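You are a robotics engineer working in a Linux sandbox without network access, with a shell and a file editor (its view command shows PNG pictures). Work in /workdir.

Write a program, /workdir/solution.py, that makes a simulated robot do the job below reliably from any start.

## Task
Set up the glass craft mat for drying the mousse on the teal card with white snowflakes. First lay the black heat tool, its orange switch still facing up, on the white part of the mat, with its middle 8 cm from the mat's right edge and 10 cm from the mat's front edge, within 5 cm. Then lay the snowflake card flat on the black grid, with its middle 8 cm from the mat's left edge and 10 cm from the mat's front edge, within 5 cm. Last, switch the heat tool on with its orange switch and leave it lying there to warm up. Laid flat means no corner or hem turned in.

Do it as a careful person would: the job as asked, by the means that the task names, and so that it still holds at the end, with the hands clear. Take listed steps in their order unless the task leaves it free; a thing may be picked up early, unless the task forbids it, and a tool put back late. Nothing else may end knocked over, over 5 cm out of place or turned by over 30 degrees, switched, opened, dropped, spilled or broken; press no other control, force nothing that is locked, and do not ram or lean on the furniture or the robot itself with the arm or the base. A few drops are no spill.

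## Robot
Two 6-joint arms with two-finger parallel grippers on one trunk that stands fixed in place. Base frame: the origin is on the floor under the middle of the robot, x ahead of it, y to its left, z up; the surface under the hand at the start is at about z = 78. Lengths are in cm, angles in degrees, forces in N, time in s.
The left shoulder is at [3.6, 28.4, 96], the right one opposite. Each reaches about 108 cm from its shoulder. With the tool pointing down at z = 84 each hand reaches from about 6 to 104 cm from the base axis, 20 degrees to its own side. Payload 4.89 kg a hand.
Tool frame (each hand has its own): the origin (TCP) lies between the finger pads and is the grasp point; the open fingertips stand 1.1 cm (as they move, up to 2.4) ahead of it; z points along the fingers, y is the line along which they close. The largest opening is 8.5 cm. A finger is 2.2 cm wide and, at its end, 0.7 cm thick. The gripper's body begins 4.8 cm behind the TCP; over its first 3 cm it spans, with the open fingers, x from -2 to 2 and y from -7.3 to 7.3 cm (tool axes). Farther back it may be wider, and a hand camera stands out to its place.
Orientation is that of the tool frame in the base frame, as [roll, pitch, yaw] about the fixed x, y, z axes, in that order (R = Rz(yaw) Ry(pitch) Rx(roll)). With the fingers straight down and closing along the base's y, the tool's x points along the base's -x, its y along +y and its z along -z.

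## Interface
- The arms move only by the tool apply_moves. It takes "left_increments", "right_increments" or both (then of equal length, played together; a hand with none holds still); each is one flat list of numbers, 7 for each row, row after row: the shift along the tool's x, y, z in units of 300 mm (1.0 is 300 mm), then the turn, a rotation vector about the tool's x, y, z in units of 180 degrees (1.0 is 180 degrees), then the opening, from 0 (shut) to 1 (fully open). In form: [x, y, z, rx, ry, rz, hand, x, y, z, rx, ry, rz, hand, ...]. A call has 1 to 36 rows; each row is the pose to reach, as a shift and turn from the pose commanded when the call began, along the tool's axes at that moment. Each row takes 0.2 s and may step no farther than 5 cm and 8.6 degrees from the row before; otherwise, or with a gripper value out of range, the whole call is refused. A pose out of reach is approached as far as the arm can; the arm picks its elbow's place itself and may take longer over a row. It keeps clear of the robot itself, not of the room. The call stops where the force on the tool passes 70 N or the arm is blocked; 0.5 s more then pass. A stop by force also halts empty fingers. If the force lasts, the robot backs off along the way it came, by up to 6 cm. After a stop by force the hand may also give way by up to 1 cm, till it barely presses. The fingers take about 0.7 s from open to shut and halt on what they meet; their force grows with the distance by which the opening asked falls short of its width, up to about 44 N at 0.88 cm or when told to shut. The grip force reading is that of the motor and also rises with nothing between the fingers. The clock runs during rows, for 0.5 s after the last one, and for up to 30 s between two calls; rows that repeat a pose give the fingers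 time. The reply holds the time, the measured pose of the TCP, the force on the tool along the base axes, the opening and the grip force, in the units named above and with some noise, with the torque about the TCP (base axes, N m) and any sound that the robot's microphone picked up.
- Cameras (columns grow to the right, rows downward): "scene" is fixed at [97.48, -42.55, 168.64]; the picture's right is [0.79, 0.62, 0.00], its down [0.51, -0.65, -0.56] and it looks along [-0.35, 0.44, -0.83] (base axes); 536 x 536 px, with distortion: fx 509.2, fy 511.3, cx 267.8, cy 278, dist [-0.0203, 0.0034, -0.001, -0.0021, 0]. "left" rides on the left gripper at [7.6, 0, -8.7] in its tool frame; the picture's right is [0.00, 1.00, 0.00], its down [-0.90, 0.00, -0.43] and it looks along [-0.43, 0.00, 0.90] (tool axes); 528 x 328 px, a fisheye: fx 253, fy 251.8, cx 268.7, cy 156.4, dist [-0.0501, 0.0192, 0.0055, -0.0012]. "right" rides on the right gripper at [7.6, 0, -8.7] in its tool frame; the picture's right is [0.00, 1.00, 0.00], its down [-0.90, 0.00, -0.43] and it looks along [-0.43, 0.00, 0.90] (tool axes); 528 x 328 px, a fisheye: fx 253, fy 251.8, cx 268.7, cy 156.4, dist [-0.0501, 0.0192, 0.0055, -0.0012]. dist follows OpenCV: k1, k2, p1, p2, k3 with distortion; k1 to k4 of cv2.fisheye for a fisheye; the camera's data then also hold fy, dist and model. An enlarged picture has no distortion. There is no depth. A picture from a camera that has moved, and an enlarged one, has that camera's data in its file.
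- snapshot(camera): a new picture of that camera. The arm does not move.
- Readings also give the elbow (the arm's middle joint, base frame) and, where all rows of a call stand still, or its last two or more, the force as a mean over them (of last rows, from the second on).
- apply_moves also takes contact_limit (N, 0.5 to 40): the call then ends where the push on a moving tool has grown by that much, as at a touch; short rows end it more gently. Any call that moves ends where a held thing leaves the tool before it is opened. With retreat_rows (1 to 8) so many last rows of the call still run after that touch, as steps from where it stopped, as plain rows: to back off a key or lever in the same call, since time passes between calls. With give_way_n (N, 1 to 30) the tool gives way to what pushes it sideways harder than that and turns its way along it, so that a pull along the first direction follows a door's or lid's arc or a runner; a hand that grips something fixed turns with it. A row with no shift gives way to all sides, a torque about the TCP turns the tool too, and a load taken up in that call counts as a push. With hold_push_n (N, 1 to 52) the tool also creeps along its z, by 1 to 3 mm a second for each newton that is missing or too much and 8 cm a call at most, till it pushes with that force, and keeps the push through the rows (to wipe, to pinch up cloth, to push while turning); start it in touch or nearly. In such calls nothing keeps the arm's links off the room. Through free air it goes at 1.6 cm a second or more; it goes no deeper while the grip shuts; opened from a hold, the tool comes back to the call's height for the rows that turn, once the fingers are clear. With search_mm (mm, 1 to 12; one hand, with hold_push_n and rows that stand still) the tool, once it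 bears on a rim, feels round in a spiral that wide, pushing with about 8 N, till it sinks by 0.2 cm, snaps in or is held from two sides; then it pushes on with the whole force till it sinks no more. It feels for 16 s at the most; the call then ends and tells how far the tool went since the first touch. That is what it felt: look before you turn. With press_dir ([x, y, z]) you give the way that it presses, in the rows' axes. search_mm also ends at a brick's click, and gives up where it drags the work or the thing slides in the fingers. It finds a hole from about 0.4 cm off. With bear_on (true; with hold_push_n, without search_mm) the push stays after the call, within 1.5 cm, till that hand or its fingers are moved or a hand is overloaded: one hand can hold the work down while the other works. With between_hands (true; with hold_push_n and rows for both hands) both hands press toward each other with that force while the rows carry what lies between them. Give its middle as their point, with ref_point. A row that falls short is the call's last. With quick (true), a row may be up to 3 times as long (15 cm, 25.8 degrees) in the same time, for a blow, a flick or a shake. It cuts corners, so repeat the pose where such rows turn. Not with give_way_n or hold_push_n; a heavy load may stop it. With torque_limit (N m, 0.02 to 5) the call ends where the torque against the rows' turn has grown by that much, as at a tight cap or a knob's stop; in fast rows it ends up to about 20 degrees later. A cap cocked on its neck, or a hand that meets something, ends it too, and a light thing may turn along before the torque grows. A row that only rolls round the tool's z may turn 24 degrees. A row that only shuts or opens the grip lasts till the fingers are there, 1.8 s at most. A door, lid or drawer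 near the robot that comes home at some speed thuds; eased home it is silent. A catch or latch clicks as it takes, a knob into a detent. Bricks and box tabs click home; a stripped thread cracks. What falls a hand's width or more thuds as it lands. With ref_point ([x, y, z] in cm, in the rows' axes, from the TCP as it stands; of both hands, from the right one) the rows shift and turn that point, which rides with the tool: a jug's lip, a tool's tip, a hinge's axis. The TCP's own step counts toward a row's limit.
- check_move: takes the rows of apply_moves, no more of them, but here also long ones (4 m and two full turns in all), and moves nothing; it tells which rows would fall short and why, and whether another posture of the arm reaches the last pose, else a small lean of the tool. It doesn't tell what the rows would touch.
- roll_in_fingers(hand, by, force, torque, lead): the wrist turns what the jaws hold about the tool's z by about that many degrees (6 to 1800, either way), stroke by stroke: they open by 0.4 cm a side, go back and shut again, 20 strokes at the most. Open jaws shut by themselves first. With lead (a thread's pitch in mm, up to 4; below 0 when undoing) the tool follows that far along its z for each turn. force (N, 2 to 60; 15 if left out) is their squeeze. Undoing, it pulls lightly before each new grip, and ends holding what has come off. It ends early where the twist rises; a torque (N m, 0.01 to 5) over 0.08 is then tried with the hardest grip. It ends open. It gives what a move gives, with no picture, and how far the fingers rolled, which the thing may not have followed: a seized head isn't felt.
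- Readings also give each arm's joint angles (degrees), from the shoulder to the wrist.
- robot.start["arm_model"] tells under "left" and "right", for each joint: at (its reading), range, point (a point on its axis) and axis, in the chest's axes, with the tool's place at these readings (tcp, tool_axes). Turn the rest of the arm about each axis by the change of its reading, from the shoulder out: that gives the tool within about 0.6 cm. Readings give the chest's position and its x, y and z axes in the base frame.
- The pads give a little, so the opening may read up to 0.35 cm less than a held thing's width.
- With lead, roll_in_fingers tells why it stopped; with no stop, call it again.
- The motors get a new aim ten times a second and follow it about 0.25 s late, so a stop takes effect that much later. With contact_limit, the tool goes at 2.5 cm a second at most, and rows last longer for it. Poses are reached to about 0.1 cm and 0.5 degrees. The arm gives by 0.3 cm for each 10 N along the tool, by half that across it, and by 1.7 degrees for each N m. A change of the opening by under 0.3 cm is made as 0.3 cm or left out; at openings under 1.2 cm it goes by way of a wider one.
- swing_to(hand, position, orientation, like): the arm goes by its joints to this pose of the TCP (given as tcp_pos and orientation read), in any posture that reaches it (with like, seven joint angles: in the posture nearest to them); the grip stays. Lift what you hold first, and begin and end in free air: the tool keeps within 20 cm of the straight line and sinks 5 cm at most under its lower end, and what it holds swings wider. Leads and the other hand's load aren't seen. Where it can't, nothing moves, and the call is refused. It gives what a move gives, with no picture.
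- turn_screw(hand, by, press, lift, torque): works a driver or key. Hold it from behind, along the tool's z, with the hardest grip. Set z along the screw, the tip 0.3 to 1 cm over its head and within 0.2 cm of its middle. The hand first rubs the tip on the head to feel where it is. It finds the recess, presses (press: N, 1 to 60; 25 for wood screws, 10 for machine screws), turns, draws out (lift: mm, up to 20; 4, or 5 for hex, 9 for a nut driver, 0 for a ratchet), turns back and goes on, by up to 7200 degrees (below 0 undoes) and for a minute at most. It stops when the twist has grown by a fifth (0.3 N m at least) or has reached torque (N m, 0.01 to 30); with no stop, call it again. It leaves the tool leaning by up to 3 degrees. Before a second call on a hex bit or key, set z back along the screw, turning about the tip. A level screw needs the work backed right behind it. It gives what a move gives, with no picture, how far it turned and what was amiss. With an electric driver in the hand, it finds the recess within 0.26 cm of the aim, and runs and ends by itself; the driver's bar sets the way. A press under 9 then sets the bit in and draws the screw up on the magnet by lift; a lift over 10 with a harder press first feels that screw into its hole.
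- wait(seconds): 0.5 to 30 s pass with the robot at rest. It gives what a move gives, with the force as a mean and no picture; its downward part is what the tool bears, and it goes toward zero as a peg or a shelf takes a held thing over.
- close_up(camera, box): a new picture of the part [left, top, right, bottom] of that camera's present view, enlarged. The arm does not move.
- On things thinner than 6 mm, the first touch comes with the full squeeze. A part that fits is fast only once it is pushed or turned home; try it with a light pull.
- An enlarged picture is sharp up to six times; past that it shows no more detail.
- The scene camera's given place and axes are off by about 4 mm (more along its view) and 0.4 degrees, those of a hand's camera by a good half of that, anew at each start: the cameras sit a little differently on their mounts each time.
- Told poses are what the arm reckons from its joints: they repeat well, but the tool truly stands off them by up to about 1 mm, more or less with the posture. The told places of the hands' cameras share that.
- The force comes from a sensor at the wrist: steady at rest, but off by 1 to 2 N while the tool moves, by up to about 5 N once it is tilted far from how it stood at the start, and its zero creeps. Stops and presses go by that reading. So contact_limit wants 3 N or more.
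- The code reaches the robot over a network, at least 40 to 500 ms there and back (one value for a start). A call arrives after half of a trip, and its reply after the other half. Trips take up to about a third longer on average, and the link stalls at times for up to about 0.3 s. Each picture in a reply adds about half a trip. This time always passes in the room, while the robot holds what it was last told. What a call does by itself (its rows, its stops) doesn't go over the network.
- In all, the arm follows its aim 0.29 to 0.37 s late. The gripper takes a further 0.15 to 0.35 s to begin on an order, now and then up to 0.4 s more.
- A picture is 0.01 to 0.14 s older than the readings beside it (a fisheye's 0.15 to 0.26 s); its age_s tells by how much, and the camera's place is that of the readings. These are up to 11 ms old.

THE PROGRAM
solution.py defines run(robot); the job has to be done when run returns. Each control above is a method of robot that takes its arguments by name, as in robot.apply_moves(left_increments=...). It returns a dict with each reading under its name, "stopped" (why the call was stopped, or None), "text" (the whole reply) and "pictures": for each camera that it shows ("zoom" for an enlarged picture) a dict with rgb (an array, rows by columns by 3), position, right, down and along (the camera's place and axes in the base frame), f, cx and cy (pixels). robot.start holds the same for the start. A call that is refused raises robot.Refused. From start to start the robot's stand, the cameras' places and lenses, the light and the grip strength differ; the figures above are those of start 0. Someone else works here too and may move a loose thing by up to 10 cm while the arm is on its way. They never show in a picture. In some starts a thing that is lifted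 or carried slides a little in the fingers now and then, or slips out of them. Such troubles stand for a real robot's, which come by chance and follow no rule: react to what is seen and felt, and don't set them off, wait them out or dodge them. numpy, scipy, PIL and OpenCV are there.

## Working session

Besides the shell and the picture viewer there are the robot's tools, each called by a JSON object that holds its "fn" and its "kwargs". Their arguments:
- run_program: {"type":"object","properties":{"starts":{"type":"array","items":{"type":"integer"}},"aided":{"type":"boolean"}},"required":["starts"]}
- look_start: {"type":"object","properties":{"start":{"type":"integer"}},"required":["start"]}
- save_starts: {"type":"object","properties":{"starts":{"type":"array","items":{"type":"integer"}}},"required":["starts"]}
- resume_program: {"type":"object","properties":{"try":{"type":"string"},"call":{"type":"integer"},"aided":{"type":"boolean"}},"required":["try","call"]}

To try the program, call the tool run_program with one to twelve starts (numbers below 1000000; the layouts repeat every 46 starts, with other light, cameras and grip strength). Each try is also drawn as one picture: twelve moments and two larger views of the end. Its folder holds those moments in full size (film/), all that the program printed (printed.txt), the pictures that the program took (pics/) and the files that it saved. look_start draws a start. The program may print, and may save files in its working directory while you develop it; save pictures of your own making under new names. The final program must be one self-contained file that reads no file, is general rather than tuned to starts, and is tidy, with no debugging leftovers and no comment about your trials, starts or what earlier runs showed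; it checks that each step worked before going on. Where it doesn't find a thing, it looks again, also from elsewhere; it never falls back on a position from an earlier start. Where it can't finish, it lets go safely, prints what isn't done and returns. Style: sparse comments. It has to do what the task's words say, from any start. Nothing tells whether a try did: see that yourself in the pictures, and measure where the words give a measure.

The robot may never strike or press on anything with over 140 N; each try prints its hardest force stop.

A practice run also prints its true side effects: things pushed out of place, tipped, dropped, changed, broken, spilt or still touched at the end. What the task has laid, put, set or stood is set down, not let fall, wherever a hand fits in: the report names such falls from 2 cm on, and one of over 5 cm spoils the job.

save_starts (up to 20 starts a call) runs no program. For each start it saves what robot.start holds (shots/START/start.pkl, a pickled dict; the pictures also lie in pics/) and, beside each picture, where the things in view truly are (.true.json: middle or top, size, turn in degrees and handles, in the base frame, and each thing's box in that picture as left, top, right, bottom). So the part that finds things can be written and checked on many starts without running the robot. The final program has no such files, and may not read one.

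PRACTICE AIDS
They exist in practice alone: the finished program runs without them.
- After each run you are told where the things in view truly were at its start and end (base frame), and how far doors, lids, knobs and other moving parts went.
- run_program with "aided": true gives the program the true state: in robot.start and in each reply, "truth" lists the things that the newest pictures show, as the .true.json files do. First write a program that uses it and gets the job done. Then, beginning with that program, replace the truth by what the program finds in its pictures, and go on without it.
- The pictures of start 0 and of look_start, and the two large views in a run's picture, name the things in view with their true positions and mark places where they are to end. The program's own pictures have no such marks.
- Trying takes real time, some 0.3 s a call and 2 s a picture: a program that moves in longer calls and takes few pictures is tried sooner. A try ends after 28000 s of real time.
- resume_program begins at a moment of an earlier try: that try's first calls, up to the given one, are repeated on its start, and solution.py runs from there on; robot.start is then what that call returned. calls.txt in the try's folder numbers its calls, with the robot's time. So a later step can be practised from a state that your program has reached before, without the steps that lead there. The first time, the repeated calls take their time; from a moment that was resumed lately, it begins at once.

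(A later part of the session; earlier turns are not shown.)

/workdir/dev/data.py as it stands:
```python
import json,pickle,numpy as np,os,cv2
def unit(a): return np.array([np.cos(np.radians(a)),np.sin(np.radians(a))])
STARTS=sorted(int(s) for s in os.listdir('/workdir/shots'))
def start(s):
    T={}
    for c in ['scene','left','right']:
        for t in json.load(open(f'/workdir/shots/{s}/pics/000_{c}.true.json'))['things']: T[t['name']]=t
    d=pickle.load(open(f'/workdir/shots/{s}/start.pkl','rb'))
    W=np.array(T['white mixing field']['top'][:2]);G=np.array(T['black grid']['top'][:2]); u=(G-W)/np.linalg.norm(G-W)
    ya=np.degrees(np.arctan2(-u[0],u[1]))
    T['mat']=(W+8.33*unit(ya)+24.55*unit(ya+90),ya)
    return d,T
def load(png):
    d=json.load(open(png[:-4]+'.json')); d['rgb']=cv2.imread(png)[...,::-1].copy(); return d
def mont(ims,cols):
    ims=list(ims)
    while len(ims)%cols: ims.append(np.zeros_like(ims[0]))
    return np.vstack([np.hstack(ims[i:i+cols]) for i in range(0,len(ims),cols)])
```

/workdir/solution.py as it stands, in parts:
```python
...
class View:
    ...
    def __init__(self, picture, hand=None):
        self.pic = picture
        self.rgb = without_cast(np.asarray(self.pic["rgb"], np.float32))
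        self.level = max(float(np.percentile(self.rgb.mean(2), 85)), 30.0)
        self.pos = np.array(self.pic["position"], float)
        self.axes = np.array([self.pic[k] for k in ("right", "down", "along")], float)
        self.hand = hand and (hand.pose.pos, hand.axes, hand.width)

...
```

{"fn": "run_program", "kwargs": {"starts": [322,323,324,325,326,327,328,329,330,331,332,333]}}

```text
start 322: the program ran to its end; ended at 108 s after 77 calls; force stops 0; side effects: none; picture: runs/042_start322/film.png
truly, at the start (base frame, cm): heat tool middle [74.4, -8.6, 81.3], turned 45.0 degrees; white mixing field top [75.2, -26.3, 78.7], turned -90.0 degrees; teal snowflake card middle [81.6, 3.7, 78.7], its own corners [[72.9, 5.4, 78.7], [82.1, -5.1, 78.8], [90.2, 1.9, 78.7], [81.0, 12.5, 78.7]], 100% lying open; black grid top [75.5, 20.7, 78.7], turned -90.0 degrees; heat tool switch middle [71.9, -11.1, 84.1], turned to -0.0 degrees (shut 0.0, open 14.0); craft spatula middle [50.9, -10.6, 78.6], turned 0.0 degrees; wire stand middle [78.5, -11.0, 81.3], turned to 0.0 degrees (shut 0.0, open 65.0); right tape strip middle [78.5, -14.1, 78.9], turned -90.0 degrees; snowflake stencil middle [78.0, -6.5, 78.7], turned -84.0 degrees; heat tool cord middle [75.6, -41.7, 78.8]; left tape strip middle [74.7, -0.5, 78.9], turned -90.0 degrees
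truly, at the end (base frame, cm): heat tool middle [75.8, -24.1, 81.3], turned -10.0 degrees; white mixing field top [75.2, -26.3, 78.7], turned -90.0 degrees; teal snowflake card middle [75.7, 20.2, 78.7], its own corners [[68.6, 14.9, 78.7], [82.6, 14.7, 78.7], [82.7, 25.5, 78.7], [68.7, 25.7, 78.7]], 100% lying open; black grid top [75.5, 20.7, 78.7], turned -90.0 degrees; heat tool switch middle [72.3, -23.6, 84.1], turned to 14.0 degrees (shut 0.0, open 14.0); wire stand middle [76.1, -28.8, 81.1], turned to 0.0 degrees (shut 0.0, open 65.0); right tape strip middle [78.5, -14.1, 78.9], turned -90.0 degrees; heat tool cord middle [70.8, -40.3, 78.8]; pearl mousse jar middle [88.3, -18.4, 80.2], turned -15.0 degrees; plain teal card middle [70.2, 37.7, 78.0], its own corners [[64.4, 44.4, 78.0], [65.2, 30.4, 78.0], [76.0, 31.1, 78.0], [75.1, 45.0, 78.0]], 100% lying open; snowflake stencil middle [78.0, -6.5, 78.7], turned -84.0 degrees; left tape strip middle [74.7, -0.5, 78.9], turned -90.0 degrees; white card middle [83.7, 38.1, 78.0], its own corners [[79.0, 45.6, 78.0], [77.6, 31.6, 78.0], [88.4, 30.6, 78.0], [89.7, 44.6, 78.0]], 100% lying open; far tape strip middle [86.7, -4.4, 78.9], turned -90.0 degrees; craft spatula middle [50.9, -10.6, 78.6], turned 0.0 degrees; pearl jar lid middle [96.1, -27.2, 79.4], turned -90.0 degrees
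truly, parts that move: heat tool switch turns from 0 (shut) to 14 (open) degrees: -0 at the start, -0 to 14 on the way, 14 at the end; wire stand turns from 0 (shut) to 65 (open) degrees: 0 at the start, 0 to 0 on the way, 0 at the end

start 323: the program ran to its end; ended at 127 s after 77 calls; force stops 0; side effects: none; picture: runs/042_start323/film.png
truly, at the start (base frame, cm): heat tool middle [70.1, -8.4, 81.3], turned 49.0 degrees; white mixing field top [72.1, -26.1, 78.7], turned -86.0 degrees; teal snowflake card middle [76.3, 4.3, 78.7], its own corners [[67.5, 5.5, 78.7], [77.5, -4.4, 78.8], [85.1, 3.2, 78.7], [75.1, 13.1, 78.7]], 100% lying open; black grid top [69.1, 20.9, 78.7], turned -86.0 degrees; heat tool switch middle [67.8, -11.1, 84.1], turned to -0.0 degrees (shut 0.0, open 14.0); plain teal card middle [62.5, 37.5, 78.0], its own corners [[56.2, 43.7, 78.0], [58.1, 29.8, 78.0], [68.8, 31.2, 78.0], [66.9, 45.1, 78.0]], 100% lying open; wire stand middle [74.3, -10.5, 81.3], turned to 0.0 degrees (shut 0.0, open 65.0); white card middle [75.9, 38.8, 78.0], its own corners [[70.7, 46.0, 78.0], [70.4, 32.0, 78.0], [81.2, 31.7, 78.0], [81.5, 45.7, 78.0]], 100% lying open; right tape strip middle [74.5, -13.6, 78.9], turned -86.0 degrees; heat tool cord middle [73.6, -41.4, 78.8]; pearl mousse jar middle [84.7, -17.2, 80.2], turned -11.0 degrees; snowflake stencil middle [73.5, -6.1, 78.7], turned -80.0 degrees; brown gift tag middle [88.0, 37.6, 78.1], turned -78.0 degrees; craft spatula middle [46.8, -12.1, 78.6], turned 4.0 degrees; left tape strip middle [69.7, -0.3, 78.9], turned -86.0 degrees; pearl jar lid middle [93.1, -25.4, 79.4], turned -86.0 degrees
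truly, at the end (base frame, cm): heat tool middle [72.4, -23.7, 81.3], turned -5.0 degrees; white mixing field top [72.1, -26.1, 78.7], turned -86.0 degrees; teal snowflake card middle [68.8, 20.2, 78.7], its own corners [[62.3, 14.3, 78.7], [76.2, 15.4, 78.7], [75.4, 26.2, 78.7], [61.4, 25.1, 78.7]], 100% lying open; black grid top [69.1, 20.9, 78.7], turned -86.0 degrees; heat tool switch middle [68.9, -23.5, 84.1], turned to 14.0 degrees (shut 0.0, open 14.0); wire stand middle [73.1, -28.4, 81.1], turned to 0.0 degrees (shut 0.0, open 65.0); right tape strip middle [74.5, -13.6, 78.9], turned -86.0 degrees; heat tool cord middle [69.3, -40.7, 78.8]; pearl mousse jar middle [84.7, -17.2, 80.2], turned -11.0 degrees; plain teal card middle [62.5, 37.5, 78.0], its own corners [[56.2, 43.7, 78.0], [58.1, 29.8, 78.0], [68.8, 31.2, 78.0], [66.9, 45.1, 78.0]], 100% lying open; snowflake stencil middle [73.5, -6.1, 78.7], turned -80.0 degrees; left tape strip middle [69.7, -0.3, 78.9], turned -86.0 degrees; white card middle [75.9, 38.8, 78.0], its own corners [[70.7, 46.0, 78.0], [70.4, 32.0, 78.0], [81.2, 31.7, 78.0], [81.5, 45.7, 78.0]], 100% lying open; far tape strip middle [82.0, -3.4, 78.9], turned -86.0 degrees; pearl jar lid middle [93.1, -25.4, 79.4], turned -86.0 degrees; craft spatula middle [46.8, -12.1, 78.6], turned 4.0 degrees
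truly, parts that move: heat tool switch turns from 0 (shut) to 14 (open) degrees: -0 at the start, -0 to 14 on the way, 14 at the end; wire stand turns from 0 (shut) to 65 (open) degrees: 0 at the start, 0 to 0 on the way, 0 at the end

start 324: the program ran to its end; ended at 110 s after 77 calls; force stops 0; side effects: none; picture: runs/042_start324/film.png
truly, at the start (base frame, cm): heat tool middle [77.8, -8.3, 81.3], turned 50.0 degrees; white mixing field top [80.0, -25.9, 78.7], turned -86.0 degrees; teal snowflake card middle [84.0, 4.5, 78.7], its own corners [[75.2, 5.5, 78.7], [85.2, -4.2, 78.8], [92.7, 3.5, 78.7], [82.7, 13.3, 78.7]], 100% lying open; black grid top [76.6, 20.9, 78.7], turned -86.0 degrees; heat tool switch middle [75.6, -11.0, 84.1], turned to -0.0 degrees (shut 0.0, open 14.0); heat tool cord middle [81.6, -41.3, 78.8]; craft spatula middle [54.6, -12.2, 78.6], turned 4.0 degrees; plain teal card middle [69.9, 37.5, 78.0], its own corners [[63.5, 43.7, 78.0], [65.5, 29.8, 78.0], [76.2, 31.3, 78.0], [74.2, 45.2, 78.0]], 100% lying open; wire stand middle [82.0, -10.4, 81.3], turned to 0.0 degrees (shut 0.0, open 65.0); heat tool plug middle [85.3, -57.6, 82.8], turned -86.0 degrees; right tape strip middle [82.4, -13.4, 78.9], turned -86.0 degrees
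truly, at the end (base frame, cm): heat tool middle [80.1, -23.5, 81.3], turned -5.0 degrees; white mixing field top [80.0, -25.9, 78.7], turned -86.0 degrees; teal snowflake card middle [76.8, 20.3, 78.7], its own corners [[70.0, 14.7, 78.7], [84.0, 15.2, 78.7], [83.6, 26.0, 78.7], [69.6, 25.5, 78.7]], 100% lying open; black grid top [76.6, 20.9, 78.7], turned -86.0 degrees; heat tool switch middle [76.6, -23.3, 84.1], turned to 14.0 degrees (shut 0.0, open 14.0); wire stand middle [80.9, -28.1, 81.1], turned to 0.0 degrees (shut 0.0, open 65.0); right tape strip middle [82.4, -13.4, 78.9], turned -86.0 degrees; heat tool cord middle [77.2, -40.4, 78.8]; pearl mousse jar middle [92.5, -17.0, 80.2], turned -11.0 degrees; plain teal card middle [69.9, 37.5, 78.0], its own corners [[63.5, 43.7, 78.0], [65.5, 29.8, 78.0], [76.2, 31.3, 78.0], [74.2, 45.2, 78.0]], 100% lying open; snowflake stencil middle [81.2, -5.9, 78.7], turned -79.0 degrees; left tape strip middle [77.4, -0.2, 78.9], turned -86.0 degrees; white card middle [83.3, 39.0, 78.0], its own corners [[78.0, 46.1, 78.0], [77.8, 32.1, 78.0], [88.6, 31.9, 78.0], [88.8, 45.9, 78.0]], 100% lying open; far tape strip middle [89.7, -3.2, 78.9], turned -86.0 degrees; pearl jar lid middle [101.0, -25.1, 79.4], turned -86.0 degrees; craft spatula middle [54.6, -12.2, 78.6], turned 4.0 degrees
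truly, parts that move: heat tool switch turns from 0 (shut) to 14 (open) degrees: -0 at the start, -0 to 14 on the way, 14 at the end; wire stand turns from 0 (shut) to 65 (open) degrees: 0 at the start, 0 to 0 on the way, 0 at the end

start 325: the program ran to its end; ended at 138 s after 75 calls; force stops 0; side effects: none; picture: runs/042_start325/film.png
truly, at the start (base frame, cm): heat tool middle [76.7, -8.0, 81.3], turned 48.0 degrees; white mixing field top [78.5, -25.6, 78.7], turned -87.0 degrees; teal snowflake card middle [83.1, 4.7, 78.7], its own corners [[74.4, 5.9, 78.7], [84.1, -4.1, 78.8], [91.9, 3.5, 78.7], [82.1, 13.5, 78.7]], 100% lying open; black grid top [76.1, 21.3, 78.7], turned -87.0 degrees; heat tool switch middle [74.4, -10.6, 84.1], turned to -0.0 degrees (shut 0.0, open 14.0); craft spatula middle [53.4, -11.4, 78.6], turned 3.0 degrees
truly, at the end (base frame, cm): heat tool middle [78.8, -23.5, 81.3], turned -6.0 degrees; white mixing field top [78.5, -25.6, 78.7], turned -87.0 degrees; teal snowflake card middle [76.1, 20.8, 78.7], its own corners [[69.3, 15.1, 78.7], [83.3, 15.6, 78.7], [82.9, 26.4, 78.7], [68.9, 25.9, 78.7]], 100% lying open; black grid top [76.1, 21.3, 78.7], turned -87.0 degrees; heat tool switch middle [75.4, -23.2, 84.1], turned to 14.0 degrees (shut 0.0, open 14.0); wire stand middle [79.5, -28.2, 81.1], turned to 0.0 degrees (shut 0.0, open 65.0); right tape strip middle [81.1, -13.2, 78.9], turned -87.0 degrees; heat tool cord middle [75.5, -40.2, 78.8]; pearl mousse jar middle [91.2, -17.0, 80.2], turned -12.0 degrees; plain teal card middle [69.8, 38.0, 78.0], its own corners [[63.6, 44.3, 78.0], [65.3, 30.4, 78.0], [76.0, 31.7, 78.0], [74.3, 45.6, 78.0]], 100% lying open; snowflake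 stencil middle [80.1, -5.7, 78.7], turned -81.0 degrees; left tape strip middle [76.5, 0.1, 78.9], turned -87.0 degrees; white card middle [83.2, 39.2, 78.0], its own corners [[78.1, 46.4, 78.0], [77.6, 32.4, 78.0], [88.4, 32.0, 78.0], [88.9, 46.0, 78.0]], 100% lying open; far tape strip middle [88.7, -3.1, 78.9], turned -87.0 degrees; pearl jar lid middle [99.5, -25.3, 79.4], turned -87.0 degrees; glass craft mat middle [85.6, -0.7, 78.3], turned -87.0 degrees
truly, parts that move: heat tool switch turns from 0 (shut) to 14 (open) degrees: -0 at the start, -0 to 14 on the way, 14 at the end; wire stand turns from 0 (shut) to 65 (open) degrees: 0 at the start, 0 to 0 on the way, 0 at the end

start 326: the program ran to its end; ended at 115 s after 77 calls; force stops 0; side effects: none; picture: runs/042_start326/film.png
truly, at the start (base frame, cm): heat tool middle [75.4, -4.2, 81.3], turned 49.0 degrees; white mixing field top [77.4, -21.8, 78.7], turned -86.0 degrees; teal snowflake card middle [81.6, 8.6, 78.7], its own corners [[72.8, 9.7, 78.7], [82.8, -0.2, 78.8], [90.4, 7.5, 78.7], [80.4, 17.4, 78.7]], 100% lying open; black grid top [74.4, 25.1, 78.7], turned -86.0 degrees; heat tool switch middle [73.1, -6.8, 84.1], turned to -0.0 degrees (shut 0.0, open 14.0); craft spatula middle [52.1, -7.9, 78.6], turned 4.0 degrees; wire stand middle [79.6, -6.3, 81.3], turned to 0.0 degrees (shut 0.0, open 65.0); right tape strip middle [79.9, -9.3, 78.9], turned -86.0 degrees; heat tool cord middle [79.0, -37.1, 78.8]; snowflake stencil middle [78.8, -1.8, 78.7], turned -80.0 degrees; left tape strip middle [75.1, 3.9, 78.9], turned -86.0 degrees; pearl mousse jar middle [90.0, -13.0, 80.2], turned -11.0 degrees
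truly, at the end (base frame, cm): heat tool middle [77.8, -19.6, 81.3], turned -5.0 degrees; white mixing field top [77.4, -21.8, 78.7], turned -86.0 degrees; teal snowflake card middle [74.3, 24.7, 78.7], its own corners [[67.6, 19.0, 78.7], [81.6, 19.7, 78.7], [81.1, 30.4, 78.7], [67.1, 29.8, 78.7]], 100% lying open; black grid top [74.4, 25.1, 78.7], turned -86.0 degrees; heat tool switch middle [74.3, -19.4, 84.1], turned to 14.0 degrees (shut 0.0, open 14.0); wire stand middle [78.5, -24.3, 81.1], turned to 0.0 degrees (shut 0.0, open 65.0); right tape strip middle [79.9, -9.3, 78.9], turned -86.0 degrees; heat tool cord middle [74.2, -36.2, 78.8]; pearl mousse jar middle [90.0, -13.0, 80.2], turned -11.0 degrees; plain teal card middle [67.8, 41.7, 78.0], its own corners [[61.5, 47.9, 78.0], [63.3, 34.0, 78.0], [74.0, 35.5, 78.0], [72.2, 49.4, 78.0]], 100% lying open; snowflake stencil middle [78.8, -1.8, 78.7], turned -80.0 degrees; left tape strip middle [75.1, 3.9, 78.9], turned -86.0 degrees; white card middle [81.2, 43.1, 78.0], its own corners [[75.9, 50.2, 78.0], [75.6, 36.2, 78.0], [86.4, 36.0, 78.0], [86.7, 50.0, 78.0]], 100% lying open; far tape strip middle [87.3, 0.9, 78.9], turned -86.0 degrees; pearl jar lid middle [98.4, -21.1, 79.4], turned -86.0 degrees; craft spatula middle [52.1, -7.9, 78.6], turned 4.0 degrees
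truly, parts that move: heat tool switch turns from 0 (shut) to 14 (open) degrees: -0 at the start, -0 to 14 on the way, 14 at the end; wire stand turns from 0 (shut) to 65 (open) degrees: 0 at the start, 0 to 0 on the way, 0 at the end

start 327: the program ran to its end; ended at 136 s after 91 calls; force stops 0; side effects: none; picture: runs/042_start327/film.png
truly, at the start (base frame, cm): heat tool middle [69.2, -20.3, 81.3], turned 41.0 degrees; white mixing field top [68.7, -38.1, 78.7], turned -95.0 degrees; teal snowflake card middle [77.2, -8.6, 78.7], its own corners [[68.7, -6.2, 78.7], [77.1, -17.4, 78.8], [85.8, -11.0, 78.7], [77.4, 0.2, 78.7]], 100% lying open; black grid top [72.5, 8.8, 78.7], turned -95.0 degrees; heat tool switch middle [66.6, -22.6, 84.1], turned to -0.0 degrees (shut 0.0, open 14.0); heat tool cord middle [68.0, -53.5, 78.8]; wire stand middle [73.1, -23.0, 81.3], turned to 0.0 degrees (shut 0.0, open 65.0); right tape strip middle [72.9, -26.1, 78.9], turned -95.0 degrees; pearl mousse jar middle [82.4, -31.2, 80.2], turned -20.0 degrees; heat tool plug middle [69.1, -70.2, 82.8], turned -95.0 degrees; plain teal card middle [68.4, 26.2, 78.0], its own corners [[63.1, 33.2, 78.0], [62.9, 19.2, 78.0], [73.7, 19.1, 78.0], [73.9, 33.1, 78.0]], 100% lying open; pearl jar lid middle [89.5, -40.5, 79.4], turned -95.0 degrees; snowflake stencil middle [73.0, -18.5, 78.7], turned -88.0 degrees
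truly, at the end (base frame, cm): heat tool middle [68.8, -36.0, 81.3], turned -16.0 degrees; white mixing field top [68.7, -38.1, 78.7], turned -95.0 degrees; teal snowflake card middle [72.7, 8.2, 78.7], its own corners [[65.3, 3.4, 78.7], [79.3, 2.3, 78.7], [80.1, 13.1, 78.7], [66.2, 14.2, 78.7]], 100% lying open; black grid top [72.5, 8.8, 78.7], turned -95.0 degrees; heat tool switch middle [65.4, -35.2, 84.1], turned to 14.0 degrees (shut 0.0, open 14.0); wire stand middle [68.7, -40.7, 81.1], turned to 0.0 degrees (shut 0.0, open 65.0); right tape strip middle [72.9, -26.1, 78.9], turned -95.0 degrees; heat tool cord middle [63.4, -51.7, 78.8]; pearl mousse jar middle [82.4, -31.2, 80.2], turned -20.0 degrees; plain teal card middle [68.4, 26.2, 78.0], its own corners [[63.1, 33.2, 78.0], [62.9, 19.2, 78.0], [73.7, 19.1, 78.0], [73.9, 33.1, 78.0]], 100% lying open; snowflake stencil middle [72.9, -18.5, 78.7], turned -88.0 degrees; left tape strip middle [70.1, -12.2, 78.9], turned -95.0 degrees; white card middle [81.9, 25.6, 78.0], its own corners [[77.7, 33.4, 78.0], [75.4, 19.6, 78.0], [86.0, 17.8, 78.0], [88.4, 31.6, 78.0]], 100% lying open; far tape strip middle [81.7, -17.1, 78.9], turned -95.0 degrees; craft spatula middle [45.7, -20.7, 78.6], turned -5.0 degrees; pearl jar lid middle [89.5, -40.5, 79.4], turned -95.0 degrees
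truly, parts that move: heat tool switch turns from 0 (shut) to 14 (open) degrees: -0 at the start, -0 to 14 on the way, 14 at the end; wire stand turns from 0 (shut) to 65 (open) degrees: 0 at the start, 0 to 0 on the way, 0 at the end

start 328: the program ran to its end; ended at 129 s after 77 calls; force stops 0; side effects: none; picture: runs/042_start328/film.png
truly, at the start (base frame, cm): heat tool middle [78.3, -9.2, 81.3], turned 49.0 degrees; white mixing field top [80.4, -26.8, 78.7], turned -86.0 degrees; teal snowflake card middle [84.4, 3.6, 78.7], its own corners [[75.7, 4.7, 78.7], [85.7, -5.1, 78.8], [93.2, 2.6, 78.7], [83.2, 12.4, 78.7]], 100% lying open; black grid top [77.1, 20.1, 78.7], turned -86.0 degrees; heat tool switch middle [76.0, -11.8, 84.1], turned to -0.0 degrees (shut 0.0, open 14.0); craft spatula middle [55.0, -13.0, 78.6], turned 4.0 degrees; plain teal card middle [70.4, 36.7, 78.0], its own corners [[64.1, 42.9, 78.0], [66.1, 29.0, 78.0], [76.8, 30.5, 78.0], [74.8, 44.4, 78.0]], 100% lying open; wire stand middle [82.5, -11.3, 81.3], turned to 0.0 degrees (shut 0.0, open 65.0); white card middle [83.9, 38.1, 78.0], its own corners [[78.6, 45.2, 78.0], [78.4, 31.2, 78.0], [89.2, 31.0, 78.0], [89.4, 45.0, 78.0]], 100% lying open; right tape strip middle [82.8, -14.3, 78.9], turned -86.0 degrees; left tape strip middle [77.9, -1.0, 78.9], turned -86.0 degrees
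truly, at the end (base frame, cm): heat tool middle [80.3, -24.6, 81.3], turned -6.0 degrees; white mixing field top [80.4, -26.8, 78.7], turned -86.0 degrees; teal snowflake card middle [76.9, 19.4, 78.7], its own corners [[70.5, 13.3, 78.7], [84.5, 14.8, 78.7], [83.3, 25.5, 78.7], [69.4, 24.0, 78.7]], 100% lying open; black grid top [77.1, 20.1, 78.7], turned -86.0 degrees; heat tool switch middle [76.8, -24.4, 84.1], turned to 14.0 degrees (shut 0.0, open 14.0); wire stand middle [81.0, -29.3, 81.1], turned to 0.0 degrees (shut 0.0, open 65.0); right tape strip middle [82.8, -14.3, 78.9], turned -86.0 degrees; heat tool cord middle [77.4, -41.3, 78.8]; pearl mousse jar middle [92.9, -17.9, 80.2], turned -11.0 degrees; plain teal card middle [70.4, 36.7, 78.0], its own corners [[64.1, 42.9, 78.0], [66.1, 29.0, 78.0], [76.8, 30.5, 78.0], [74.8, 44.4, 78.0]], 100% lying open; snowflake stencil middle [81.7, -6.8, 78.7], turned -80.0 degrees; left tape strip middle [77.9, -1.0, 78.9], turned -86.0 degrees; white card middle [83.9, 38.1, 78.0], its own corners [[78.6, 45.2, 78.0], [78.4, 31.2, 78.0], [89.2, 31.0, 78.0], [89.4, 45.0, 78.0]], 100% lying open; far tape strip middle [90.2, -4.1, 78.9], turned -86.0 degrees; craft spatula middle [55.0, -13.0, 78.6], turned 4.0 degrees; pearl jar lid middle [101.4, -26.0, 79.4], turned -86.0 degrees
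truly, parts that move: heat tool switch turns from 0 (shut) to 14 (open) degrees: -0 at the start, -0 to 14 on the way, 14 at the end; wire stand turns from 0 (shut) to 65 (open) degrees: 0 at the start, 0 to 0 on the way, 0 at the end

start 329: the program ran to its end; ended at 125 s after 79 calls; force stops 0; side effects: none; picture: runs/042_start329/film.png
truly, at the start (base frame, cm): heat tool middle [77.0, -7.7, 81.3], turned 49.0 degrees; white mixing field top [78.9, -25.3, 78.7], turned -87.0 degrees; teal snowflake card middle [83.3, 5.1, 78.7], its own corners [[74.5, 6.2, 78.7], [84.4, -3.7, 78.8], [92.0, 3.9, 78.7], [82.1, 13.8, 78.7]], 100% lying open; black grid top [76.1, 21.6, 78.7], turned -87.0 degrees; heat tool switch middle [74.7, -10.3, 84.1], turned to -0.0 degrees (shut 0.0, open 14.0); craft spatula middle [53.7, -11.3, 78.6], turned 3.0 degrees
truly, at the end (base frame, cm): heat tool middle [78.9, -23.2, 81.3], turned -6.0 degrees; white mixing field top [78.9, -25.3, 78.7], turned -87.0 degrees; teal snowflake card middle [75.6, 21.0, 78.7], its own corners [[68.9, 15.3, 78.7], [82.8, 16.0, 78.7], [82.3, 26.7, 78.7], [68.3, 26.1, 78.7]], 100% lying open; black grid top [76.1, 21.6, 78.7], turned -87.0 degrees; heat tool switch middle [75.4, -22.9, 84.1], turned to 14.0 degrees (shut 0.0, open 14.0); wire stand middle [79.5, -27.8, 81.1], turned to 0.0 degrees (shut 0.0, open 65.0); right tape strip middle [81.4, -12.9, 78.9], turned -87.0 degrees; heat tool cord middle [75.9, -39.8, 78.8]; pearl mousse jar middle [91.5, -16.5, 80.2], turned -12.0 degrees; plain teal card middle [69.6, 38.2, 78.0], its own corners [[63.3, 44.5, 78.0], [65.1, 30.6, 78.0], [75.8, 32.0, 78.0], [74.0, 45.9, 78.0]], 100% lying open; snowflake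 stencil middle [80.4, -5.4, 78.7], turned -80.0 degrees; left tape strip middle [76.7, 0.4, 78.9], turned -87.0 degrees; white card middle [83.0, 39.5, 78.0], its own corners [[77.8, 46.7, 78.0], [77.4, 32.7, 78.0], [88.2, 32.4, 78.0], [88.6, 46.4, 78.0]], 100% lying open; far tape strip middle [88.9, -2.7, 78.9], turned -87.0 degrees; craft spatula middle [53.7, -11.3, 78.6], turned 3.0 degrees; pearl jar lid middle [99.9, -24.7, 79.4], turned -87.0 degrees
truly, parts that move: heat tool switch turns from 0 (shut) to 14 (open) degrees: -0 at the start, -0 to 14 on the way, 14 at the end; wire stand turns from 0 (shut) to 65 (open) degrees: 0 at the start, 0 to 0 on the way, 0 at the end

start 330: the program ran to its end; ended at 105 s after 75 calls; force stops 0; side effects: none; picture: runs/042_start330/film.png
truly, at the start (base frame, cm): heat tool middle [72.3, -17.2, 81.3], turned 39.0 degrees; white mixing field top [71.1, -34.9, 78.7], turned -97.0 degrees; teal snowflake card middle [80.8, -5.8, 78.7], its own corners [[72.3, -3.1, 78.7], [80.3, -14.6, 78.8], [89.2, -8.4, 78.7], [81.2, 3.1, 78.7]], 100% lying open; black grid top [76.6, 11.8, 78.7], turned -97.0 degrees; heat tool switch middle [69.6, -19.4, 84.1], turned to -0.0 degrees (shut 0.0, open 14.0); craft spatula middle [48.7, -16.6, 78.6], turned -7.0 degrees; wire stand middle [76.1, -20.0, 81.3], turned to 0.0 degrees (shut 0.0, open 65.0); right tape strip middle [75.8, -23.1, 78.9], turned -97.0 degrees; snowflake stencil middle [76.1, -15.5, 78.7], turned -90.0 degrees; heat tool cord middle [69.8, -50.2, 78.8]
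truly, at the end (base frame, cm): heat tool middle [71.5, -32.7, 81.3], turned -17.0 degrees; white mixing field top [71.1, -34.9, 78.7], turned -97.0 degrees; teal snowflake card middle [76.7, 11.4, 78.7], its own corners [[69.3, 6.6, 78.7], [83.2, 5.3, 78.7], [84.2, 16.1, 78.7], [70.3, 17.4, 78.7]], 100% lying open; black grid top [76.6, 11.8, 78.7], turned -97.0 degrees; heat tool switch middle [68.1, -31.8, 84.1], turned to 14.0 degrees (shut 0.0, open 14.0); wire stand middle [71.3, -37.4, 81.1], turned to 0.0 degrees (shut 0.0, open 65.0); right tape strip middle [75.8, -23.1, 78.9], turned -97.0 degrees; heat tool cord middle [65.8, -48.7, 78.8]; pearl mousse jar middle [85.1, -28.5, 80.2], turned -22.0 degrees; plain teal card middle [73.2, 29.3, 78.0], its own corners [[68.1, 36.6, 78.0], [67.4, 22.6, 78.0], [78.2, 22.1, 78.0], [78.9, 36.0, 78.0]], 100% lying open; snowflake stencil middle [76.1, -15.5, 78.7], turned -90.0 degrees; left tape strip middle [73.4, -9.1, 78.9], turned -97.0 degrees; white card middle [86.6, 28.2, 78.0], its own corners [[82.8, 36.2, 78.0], [79.9, 22.5, 78.0], [90.5, 20.3, 78.0], [93.4, 34.0, 78.0]], 100% lying open; far tape strip middle [84.9, -14.4, 78.9], turned -97.0 degrees; pearl jar lid middle [91.9, -38.1, 79.4], turned -97.0 degrees; craft spatula middle [48.7, -16.6, 78.6], turned -7.0 degrees
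truly, parts that move: heat tool switch turns from 0 (shut) to 14 (open) degrees: -0 at the start, -0 to 14 on the way, 14 at the end; wire stand turns from 0 (shut) to 65 (open) degrees: 0 at the start, 0 to 0 on the way, 0 at the end

start 331: the program ran to its end; ended at 146 s after 107 calls; force stops 0; side effects: none; picture: runs/042_start331/film.png
truly, at the start (base frame, cm): heat tool middle [70.6, -13.2, 81.3], turned 46.0 degrees; white mixing field top [71.8, -30.9, 78.7], turned -89.0 degrees; teal snowflake card middle [77.5, -0.7, 78.7], its own corners [[68.8, 0.8, 78.7], [78.2, -9.5, 78.8], [86.2, -2.3, 78.7], [76.8, 8.1, 78.7]], 100% lying open; black grid top [71.1, 16.1, 78.7], turned -89.0 degrees; heat tool switch middle [68.2, -15.7, 84.1], turned to -0.0 degrees (shut 0.0, open 14.0); plain teal card middle [65.3, 33.0, 78.0], its own corners [[59.3, 39.5, 78.0], [60.5, 25.6, 78.0], [71.3, 26.5, 78.0], [70.1, 40.4, 78.0]], 100% lying open; craft spatula middle [47.2, -15.8, 78.6], turned 1.0 degrees; left tape strip middle [70.7, -5.1, 78.9], turned -89.0 degrees; white card middle [78.8, 33.7, 78.0], its own corners [[73.9, 41.1, 78.0], [72.9, 27.1, 78.0], [83.7, 26.4, 78.0], [84.7, 40.3, 78.0]], 100% lying open
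truly, at the end (base frame, cm): heat tool middle [71.7, -28.9, 81.3], turned -9.0 degrees; white mixing field top [71.8, -30.9, 78.7], turned -89.0 degrees; teal snowflake card middle [70.8, 15.4, 78.7], its own corners [[63.8, 10.1, 78.7], [77.8, 9.9, 78.7], [77.8, 20.7, 78.7], [63.8, 20.9, 78.7]], 100% lying open; black grid top [71.1, 16.1, 78.7], turned -89.0 degrees; heat tool switch middle [68.3, -28.5, 84.1], turned to 14.0 degrees (shut 0.0, open 14.0); wire stand middle [72.2, -33.6, 81.1], turned to 0.0 degrees (shut 0.0, open 65.0); right tape strip middle [75.0, -18.7, 78.8], turned -89.0 degrees; heat tool cord middle [68.4, -45.5, 78.8]; pearl mousse jar middle [84.8, -22.7, 80.2], turned -14.0 degrees; plain teal card middle [65.3, 33.0, 78.0], its own corners [[59.3, 39.5, 78.0], [60.5, 25.6, 78.0], [71.3, 26.5, 78.0], [70.1, 40.4, 78.0]], 100% lying open; snowflake stencil middle [74.2, -11.1, 78.7], turned -82.0 degrees; left tape strip middle [70.7, -5.2, 78.9], turned -89.0 degrees; white card middle [78.8, 33.7, 78.0], its own corners [[73.9, 41.1, 78.0], [72.9, 27.1, 78.0], [83.7, 26.4, 78.0], [84.7, 40.3, 78.0]], 100% lying open; craft spatula middle [47.2, -15.8, 78.6], turned 1.0 degrees; far tape strip middle [82.8, -8.8, 78.9], turned -89.0 degrees; pearl jar lid middle [92.8, -31.3, 79.4], turned -89.0 degrees
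truly, parts that move: heat tool switch turns from 0 (shut) to 14 (open) degrees: -0 at the start, -0 to 14 on the way, 14 at the end; wire stand turns from 0 (shut) to 65 (open) degrees: 0 at the start, 0 to 0 on the way, 0 at the end

start 332: the program ran to its end; ended at 115 s after 77 calls; force stops 0; side effects: none; picture: runs/042_start332/film.png
truly, at the start (base frame, cm): heat tool middle [77.5, -17.6, 81.3], turned 41.0 degrees; white mixing field top [77.0, -35.3, 78.7], turned -95.0 degrees; teal snowflake card middle [85.5, -5.8, 78.7], its own corners [[77.0, -3.5, 78.7], [85.4, -14.7, 78.8], [94.1, -8.2, 78.7], [85.6, 3.0, 78.7]], 100% lying open; black grid top [80.7, 11.5, 78.7], turned -95.0 degrees; heat tool switch middle [74.9, -19.9, 84.1], turned to -0.0 degrees (shut 0.0, open 14.0); craft spatula middle [54.0, -17.9, 78.6], turned -5.0 degrees; plain teal card middle [76.6, 28.9, 78.0], its own corners [[71.3, 36.0, 78.0], [71.1, 22.0, 78.0], [81.9, 21.9, 78.0], [82.1, 35.9, 78.0]], 100% lying open
truly, at the end (base frame, cm): heat tool middle [77.2, -33.5, 81.3], turned -14.0 degrees; white mixing field top [77.0, -35.3, 78.7], turned -95.0 degrees; teal snowflake card middle [80.2, 10.7, 78.7], its own corners [[72.9, 5.7, 78.7], [86.9, 4.9, 78.7], [87.5, 15.7, 78.7], [73.5, 16.5, 78.7]], 100% lying open; black grid top [80.7, 11.5, 78.7], turned -95.0 degrees; heat tool switch middle [73.8, -32.7, 84.1], turned to 14.0 degrees (shut 0.0, open 14.0); wire stand middle [77.2, -38.2, 81.1], turned to 0.0 degrees (shut 0.0, open 65.0); right tape strip middle [81.3, -23.3, 78.9], turned -95.0 degrees; heat tool cord middle [71.9, -49.4, 78.8]; pearl mousse jar middle [90.7, -28.4, 80.2], turned -20.0 degrees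; plain teal card middle [76.6, 28.9, 78.0], its own corners [[71.3, 36.0, 78.0], [71.1, 22.0, 78.0], [81.9, 21.9, 78.0], [82.1, 35.9, 78.0]], 100% lying open; snowflake stencil middle [81.3, -15.8, 78.7], turned -88.0 degrees; left tape strip middle [78.4, -9.5, 78.9], turned -95.0 degrees; white card middle [90.1, 28.3, 78.0], its own corners [[85.9, 36.1, 78.0], [83.6, 22.3, 78.0], [94.3, 20.5, 78.0], [96.6, 34.4, 78.0]], 100% lying open; far tape strip middle [90.1, -14.3, 78.9], turned -95.0 degrees; craft spatula middle [54.0, -17.9, 78.6], turned -5.0 degrees; pearl jar lid middle [97.9, -37.7, 79.4], turned -95.0 degrees
truly, parts that move: heat tool switch turns from 0 (shut) to 14 (open) degrees: -0 at the start, -0 to 14 on the way, 14 at the end; wire stand turns from 0 (shut) to 65 (open) degrees: 0 at the start, 0 to 0 on the way, 0 at the end

start 333: the program ran to its end; ended at 130 s after 77 calls; force stops 0; side effects: none; picture: runs/042_start333/film.png
truly, at the start (base frame, cm): heat tool middle [73.1, -18.7, 81.3], turned 40.0 degrees; white mixing field top [72.3, -36.4, 78.7], turned -96.0 degrees; teal snowflake card middle [81.4, -7.1, 78.7], its own corners [[72.9, -4.6, 78.7], [81.1, -16.0, 78.8], [89.9, -9.7, 78.7], [81.7, 1.7, 78.7]], 100% lying open; black grid top [77.0, 10.3, 78.7], turned -96.0 degrees; heat tool switch middle [70.5, -21.0, 84.1], turned to -0.0 degrees (shut 0.0, open 14.0); craft spatula middle [49.6, -18.6, 78.6], turned -6.0 degrees; plain teal card middle [73.2, 27.8, 78.0], its own corners [[68.0, 35.0, 78.0], [67.6, 21.0, 78.0], [78.4, 20.6, 78.0], [78.8, 34.6, 78.0]], 100% lying open; wire stand middle [77.0, -21.5, 81.3], turned to 0.0 degrees (shut 0.0, open 65.0); right tape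 strip middle [76.7, -24.5, 78.9], turned -96.0 degrees
truly, at the end (base frame, cm): heat tool middle [72.6, -34.3, 81.3], turned -17.0 degrees; white mixing field top [72.3, -36.4, 78.7], turned -96.0 degrees; teal snowflake card middle [76.6, 9.9, 78.7], its own corners [[69.0, 5.3, 78.7], [83.0, 3.8, 78.7], [84.1, 14.5, 78.7], [70.2, 16.0, 78.7]], 100% lying open; black grid top [77.0, 10.3, 78.7], turned -96.0 degrees; heat tool switch middle [69.2, -33.4, 84.1], turned to 14.0 degrees (shut 0.0, open 14.0); wire stand middle [72.4, -39.0, 81.1], turned to 0.0 degrees (shut 0.0, open 65.0); right tape strip middle [76.7, -24.5, 78.9], turned -96.0 degrees; heat tool cord middle [66.6, -49.8, 78.8]; pearl mousse jar middle [86.1, -29.8, 80.2], turned -21.0 degrees; plain teal card middle [73.2, 27.8, 78.0], its own corners [[68.0, 35.0, 78.0], [67.6, 21.0, 78.0], [78.4, 20.6, 78.0], [78.8, 34.6, 78.0]], 100% lying open; snowflake stencil middle [76.9, -17.0, 78.7], turned -89.0 degrees; left tape strip middle [74.2, -10.6, 78.9], turned -96.0 degrees; white card middle [86.7, 26.9, 78.0], its own corners [[82.7, 34.8, 78.0], [80.1, 21.1, 78.0], [90.7, 19.1, 78.0], [93.3, 32.8, 78.0]], 100% lying open; far tape strip middle [85.7, -15.7, 78.9], turned -96.0 degrees; craft spatula middle [49.6, -18.6, 78.6], turned -6.0 degrees; pearl jar lid middle [93.1, -39.2, 79.4], turned -96.0 degrees
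truly, parts that move: heat tool switch turns from 0 (shut) to 14 (open) degrees: -0 at the start, -0 to 14 on the way, 14 at the end; wire stand turns from 0 (shut) to 65 (open) degrees: 0 at the start, 0 to 0 on the way, 0 at the end
```

```bash
cd /workdir && python - <<'EOF'
import sys,glob; sys.path.insert(0,'dev')
from data import *
E={322:((75.8,-24.1),(75.2,-26.3),(75.7,20.2),(75.5,20.7)),323:((72.4,-23.7),(72.1,-26.1),(68.8,20.2),(69.1,20.9)),324:((80.1,-23.5),(80.0,-25.9),(76.8,20.3),(76.6,20.9)),
325:((78.8,-23.5),(78.5,-25.6),(76.1,20.8),(76.1,21.3)),326:((77.8,-19.6),(77.4,-21.8),(74.3,24.7),(74.4,25.1)),327:((68.8,-36.0),(68.7,-38.1),(72.7,8.2),(72.5,8.8)),
328:((80.3,-24.6),(80.4,-26.8),(76.9,19.4),(77.1,20.1)),329:((78.9,-23.2),(78.9,-25.3),(75.6,21.0),(76.1,21.6)),330:((71.5,-32.7),(71.1,-34.9),(76.7,11.4),(76.6,11.8)),
331:((71.7,-28.9),(71.8,-30.9),(70.8,15.4),(71.1,16.1)),332:((77.2,-33.5),(77.0,-35.3),(80.2,10.7),(80.7,11.5)),333:((72.6,-34.3),(72.3,-36.4),(76.6,9.9),(77.0,10.3))}
for s,(t,W,c,G) in E.items():
    t,W,c,G=map(np.array,(t,W,c,G)); u=(G-W)/np.linalg.norm(G-W); f=np.array([u[1],-u[0]]); M=W+8.33*f+24.55*u
    print(s,'mat',M.round(1),'tool: right %.1f front %.1f | card: left %.1f front %.1f'%((t-M)@u+30,(t-M)@f+18,30-(c-M)@u,(c-M)@f+18))
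ims=[]
for s,n in ((327,12),(331,18)):
    for p in sorted(glob.glob(f'runs/042_start{s}/pics/*_right.png'))[5:5+n]:
        im=cv2.imread(p)[:,134:404].copy(); z=json.load(open(p[:-4]+'.json'))['position'][2]-8.7
        cv2.putText(im,f'{s} {p[-13:-10]} z{z:.1f}',(4,18),0,0.55,(0,0,255),2); ims.append(cv2.resize(im,None,fx=.8,fy=.8))
cv2.imwrite('/tmp/m.png',mont(ims,6))
EOF
cat runs/042_*/printed.txt | head; md5sum solution.py
```

```text
322 mat [83.7 -1.8] tool: right 7.7 front 10.3 | card: left 8.0 front 9.9
323 mat [78.8 -1.1] tool: right 7.8 front 10.1 | card: left 8.1 front 9.3
324 mat [86.5 -0.8] tool: right 7.8 front 9.9 | card: left 8.2 front 9.8
325 mat [85.6 -0.7] tool: right 7.5 front 10.1 | card: left 8.1 front 9.6
326 mat [84.1  3.2] tool: right 7.6 front 10.2 | card: left 7.9 front 9.5
327 mat [ 79.  -14.3] tool: right 7.6 front 9.6 | card: left 8.1 front 9.9
328 mat [87.  -1.7] tool: right 7.7 front 9.7 | card: left 8.2 front 9.4
329 mat [85.8 -0.3] tool: right 7.5 front 9.8 | card: left 8.1 front 9.1
330 mat [ 82.2 -11.5] tool: right 7.7 front 9.8 | card: left 7.9 front 9.8
331 mat [79.8 -6.2] tool: right 7.5 front 9.6 | card: left 8.2 front 9.4
332 mat [ 87.2 -11.5] tool: right 7.3 front 9.7 | card: left 8.4 front 9.2
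333 mat [ 83.  -12.8] tool: right 7.6 front 9.8 | card: left 8.1 front 9.3
6ba17bcb9dcc3c2ad9dcd396e996b40b  solution.py
```

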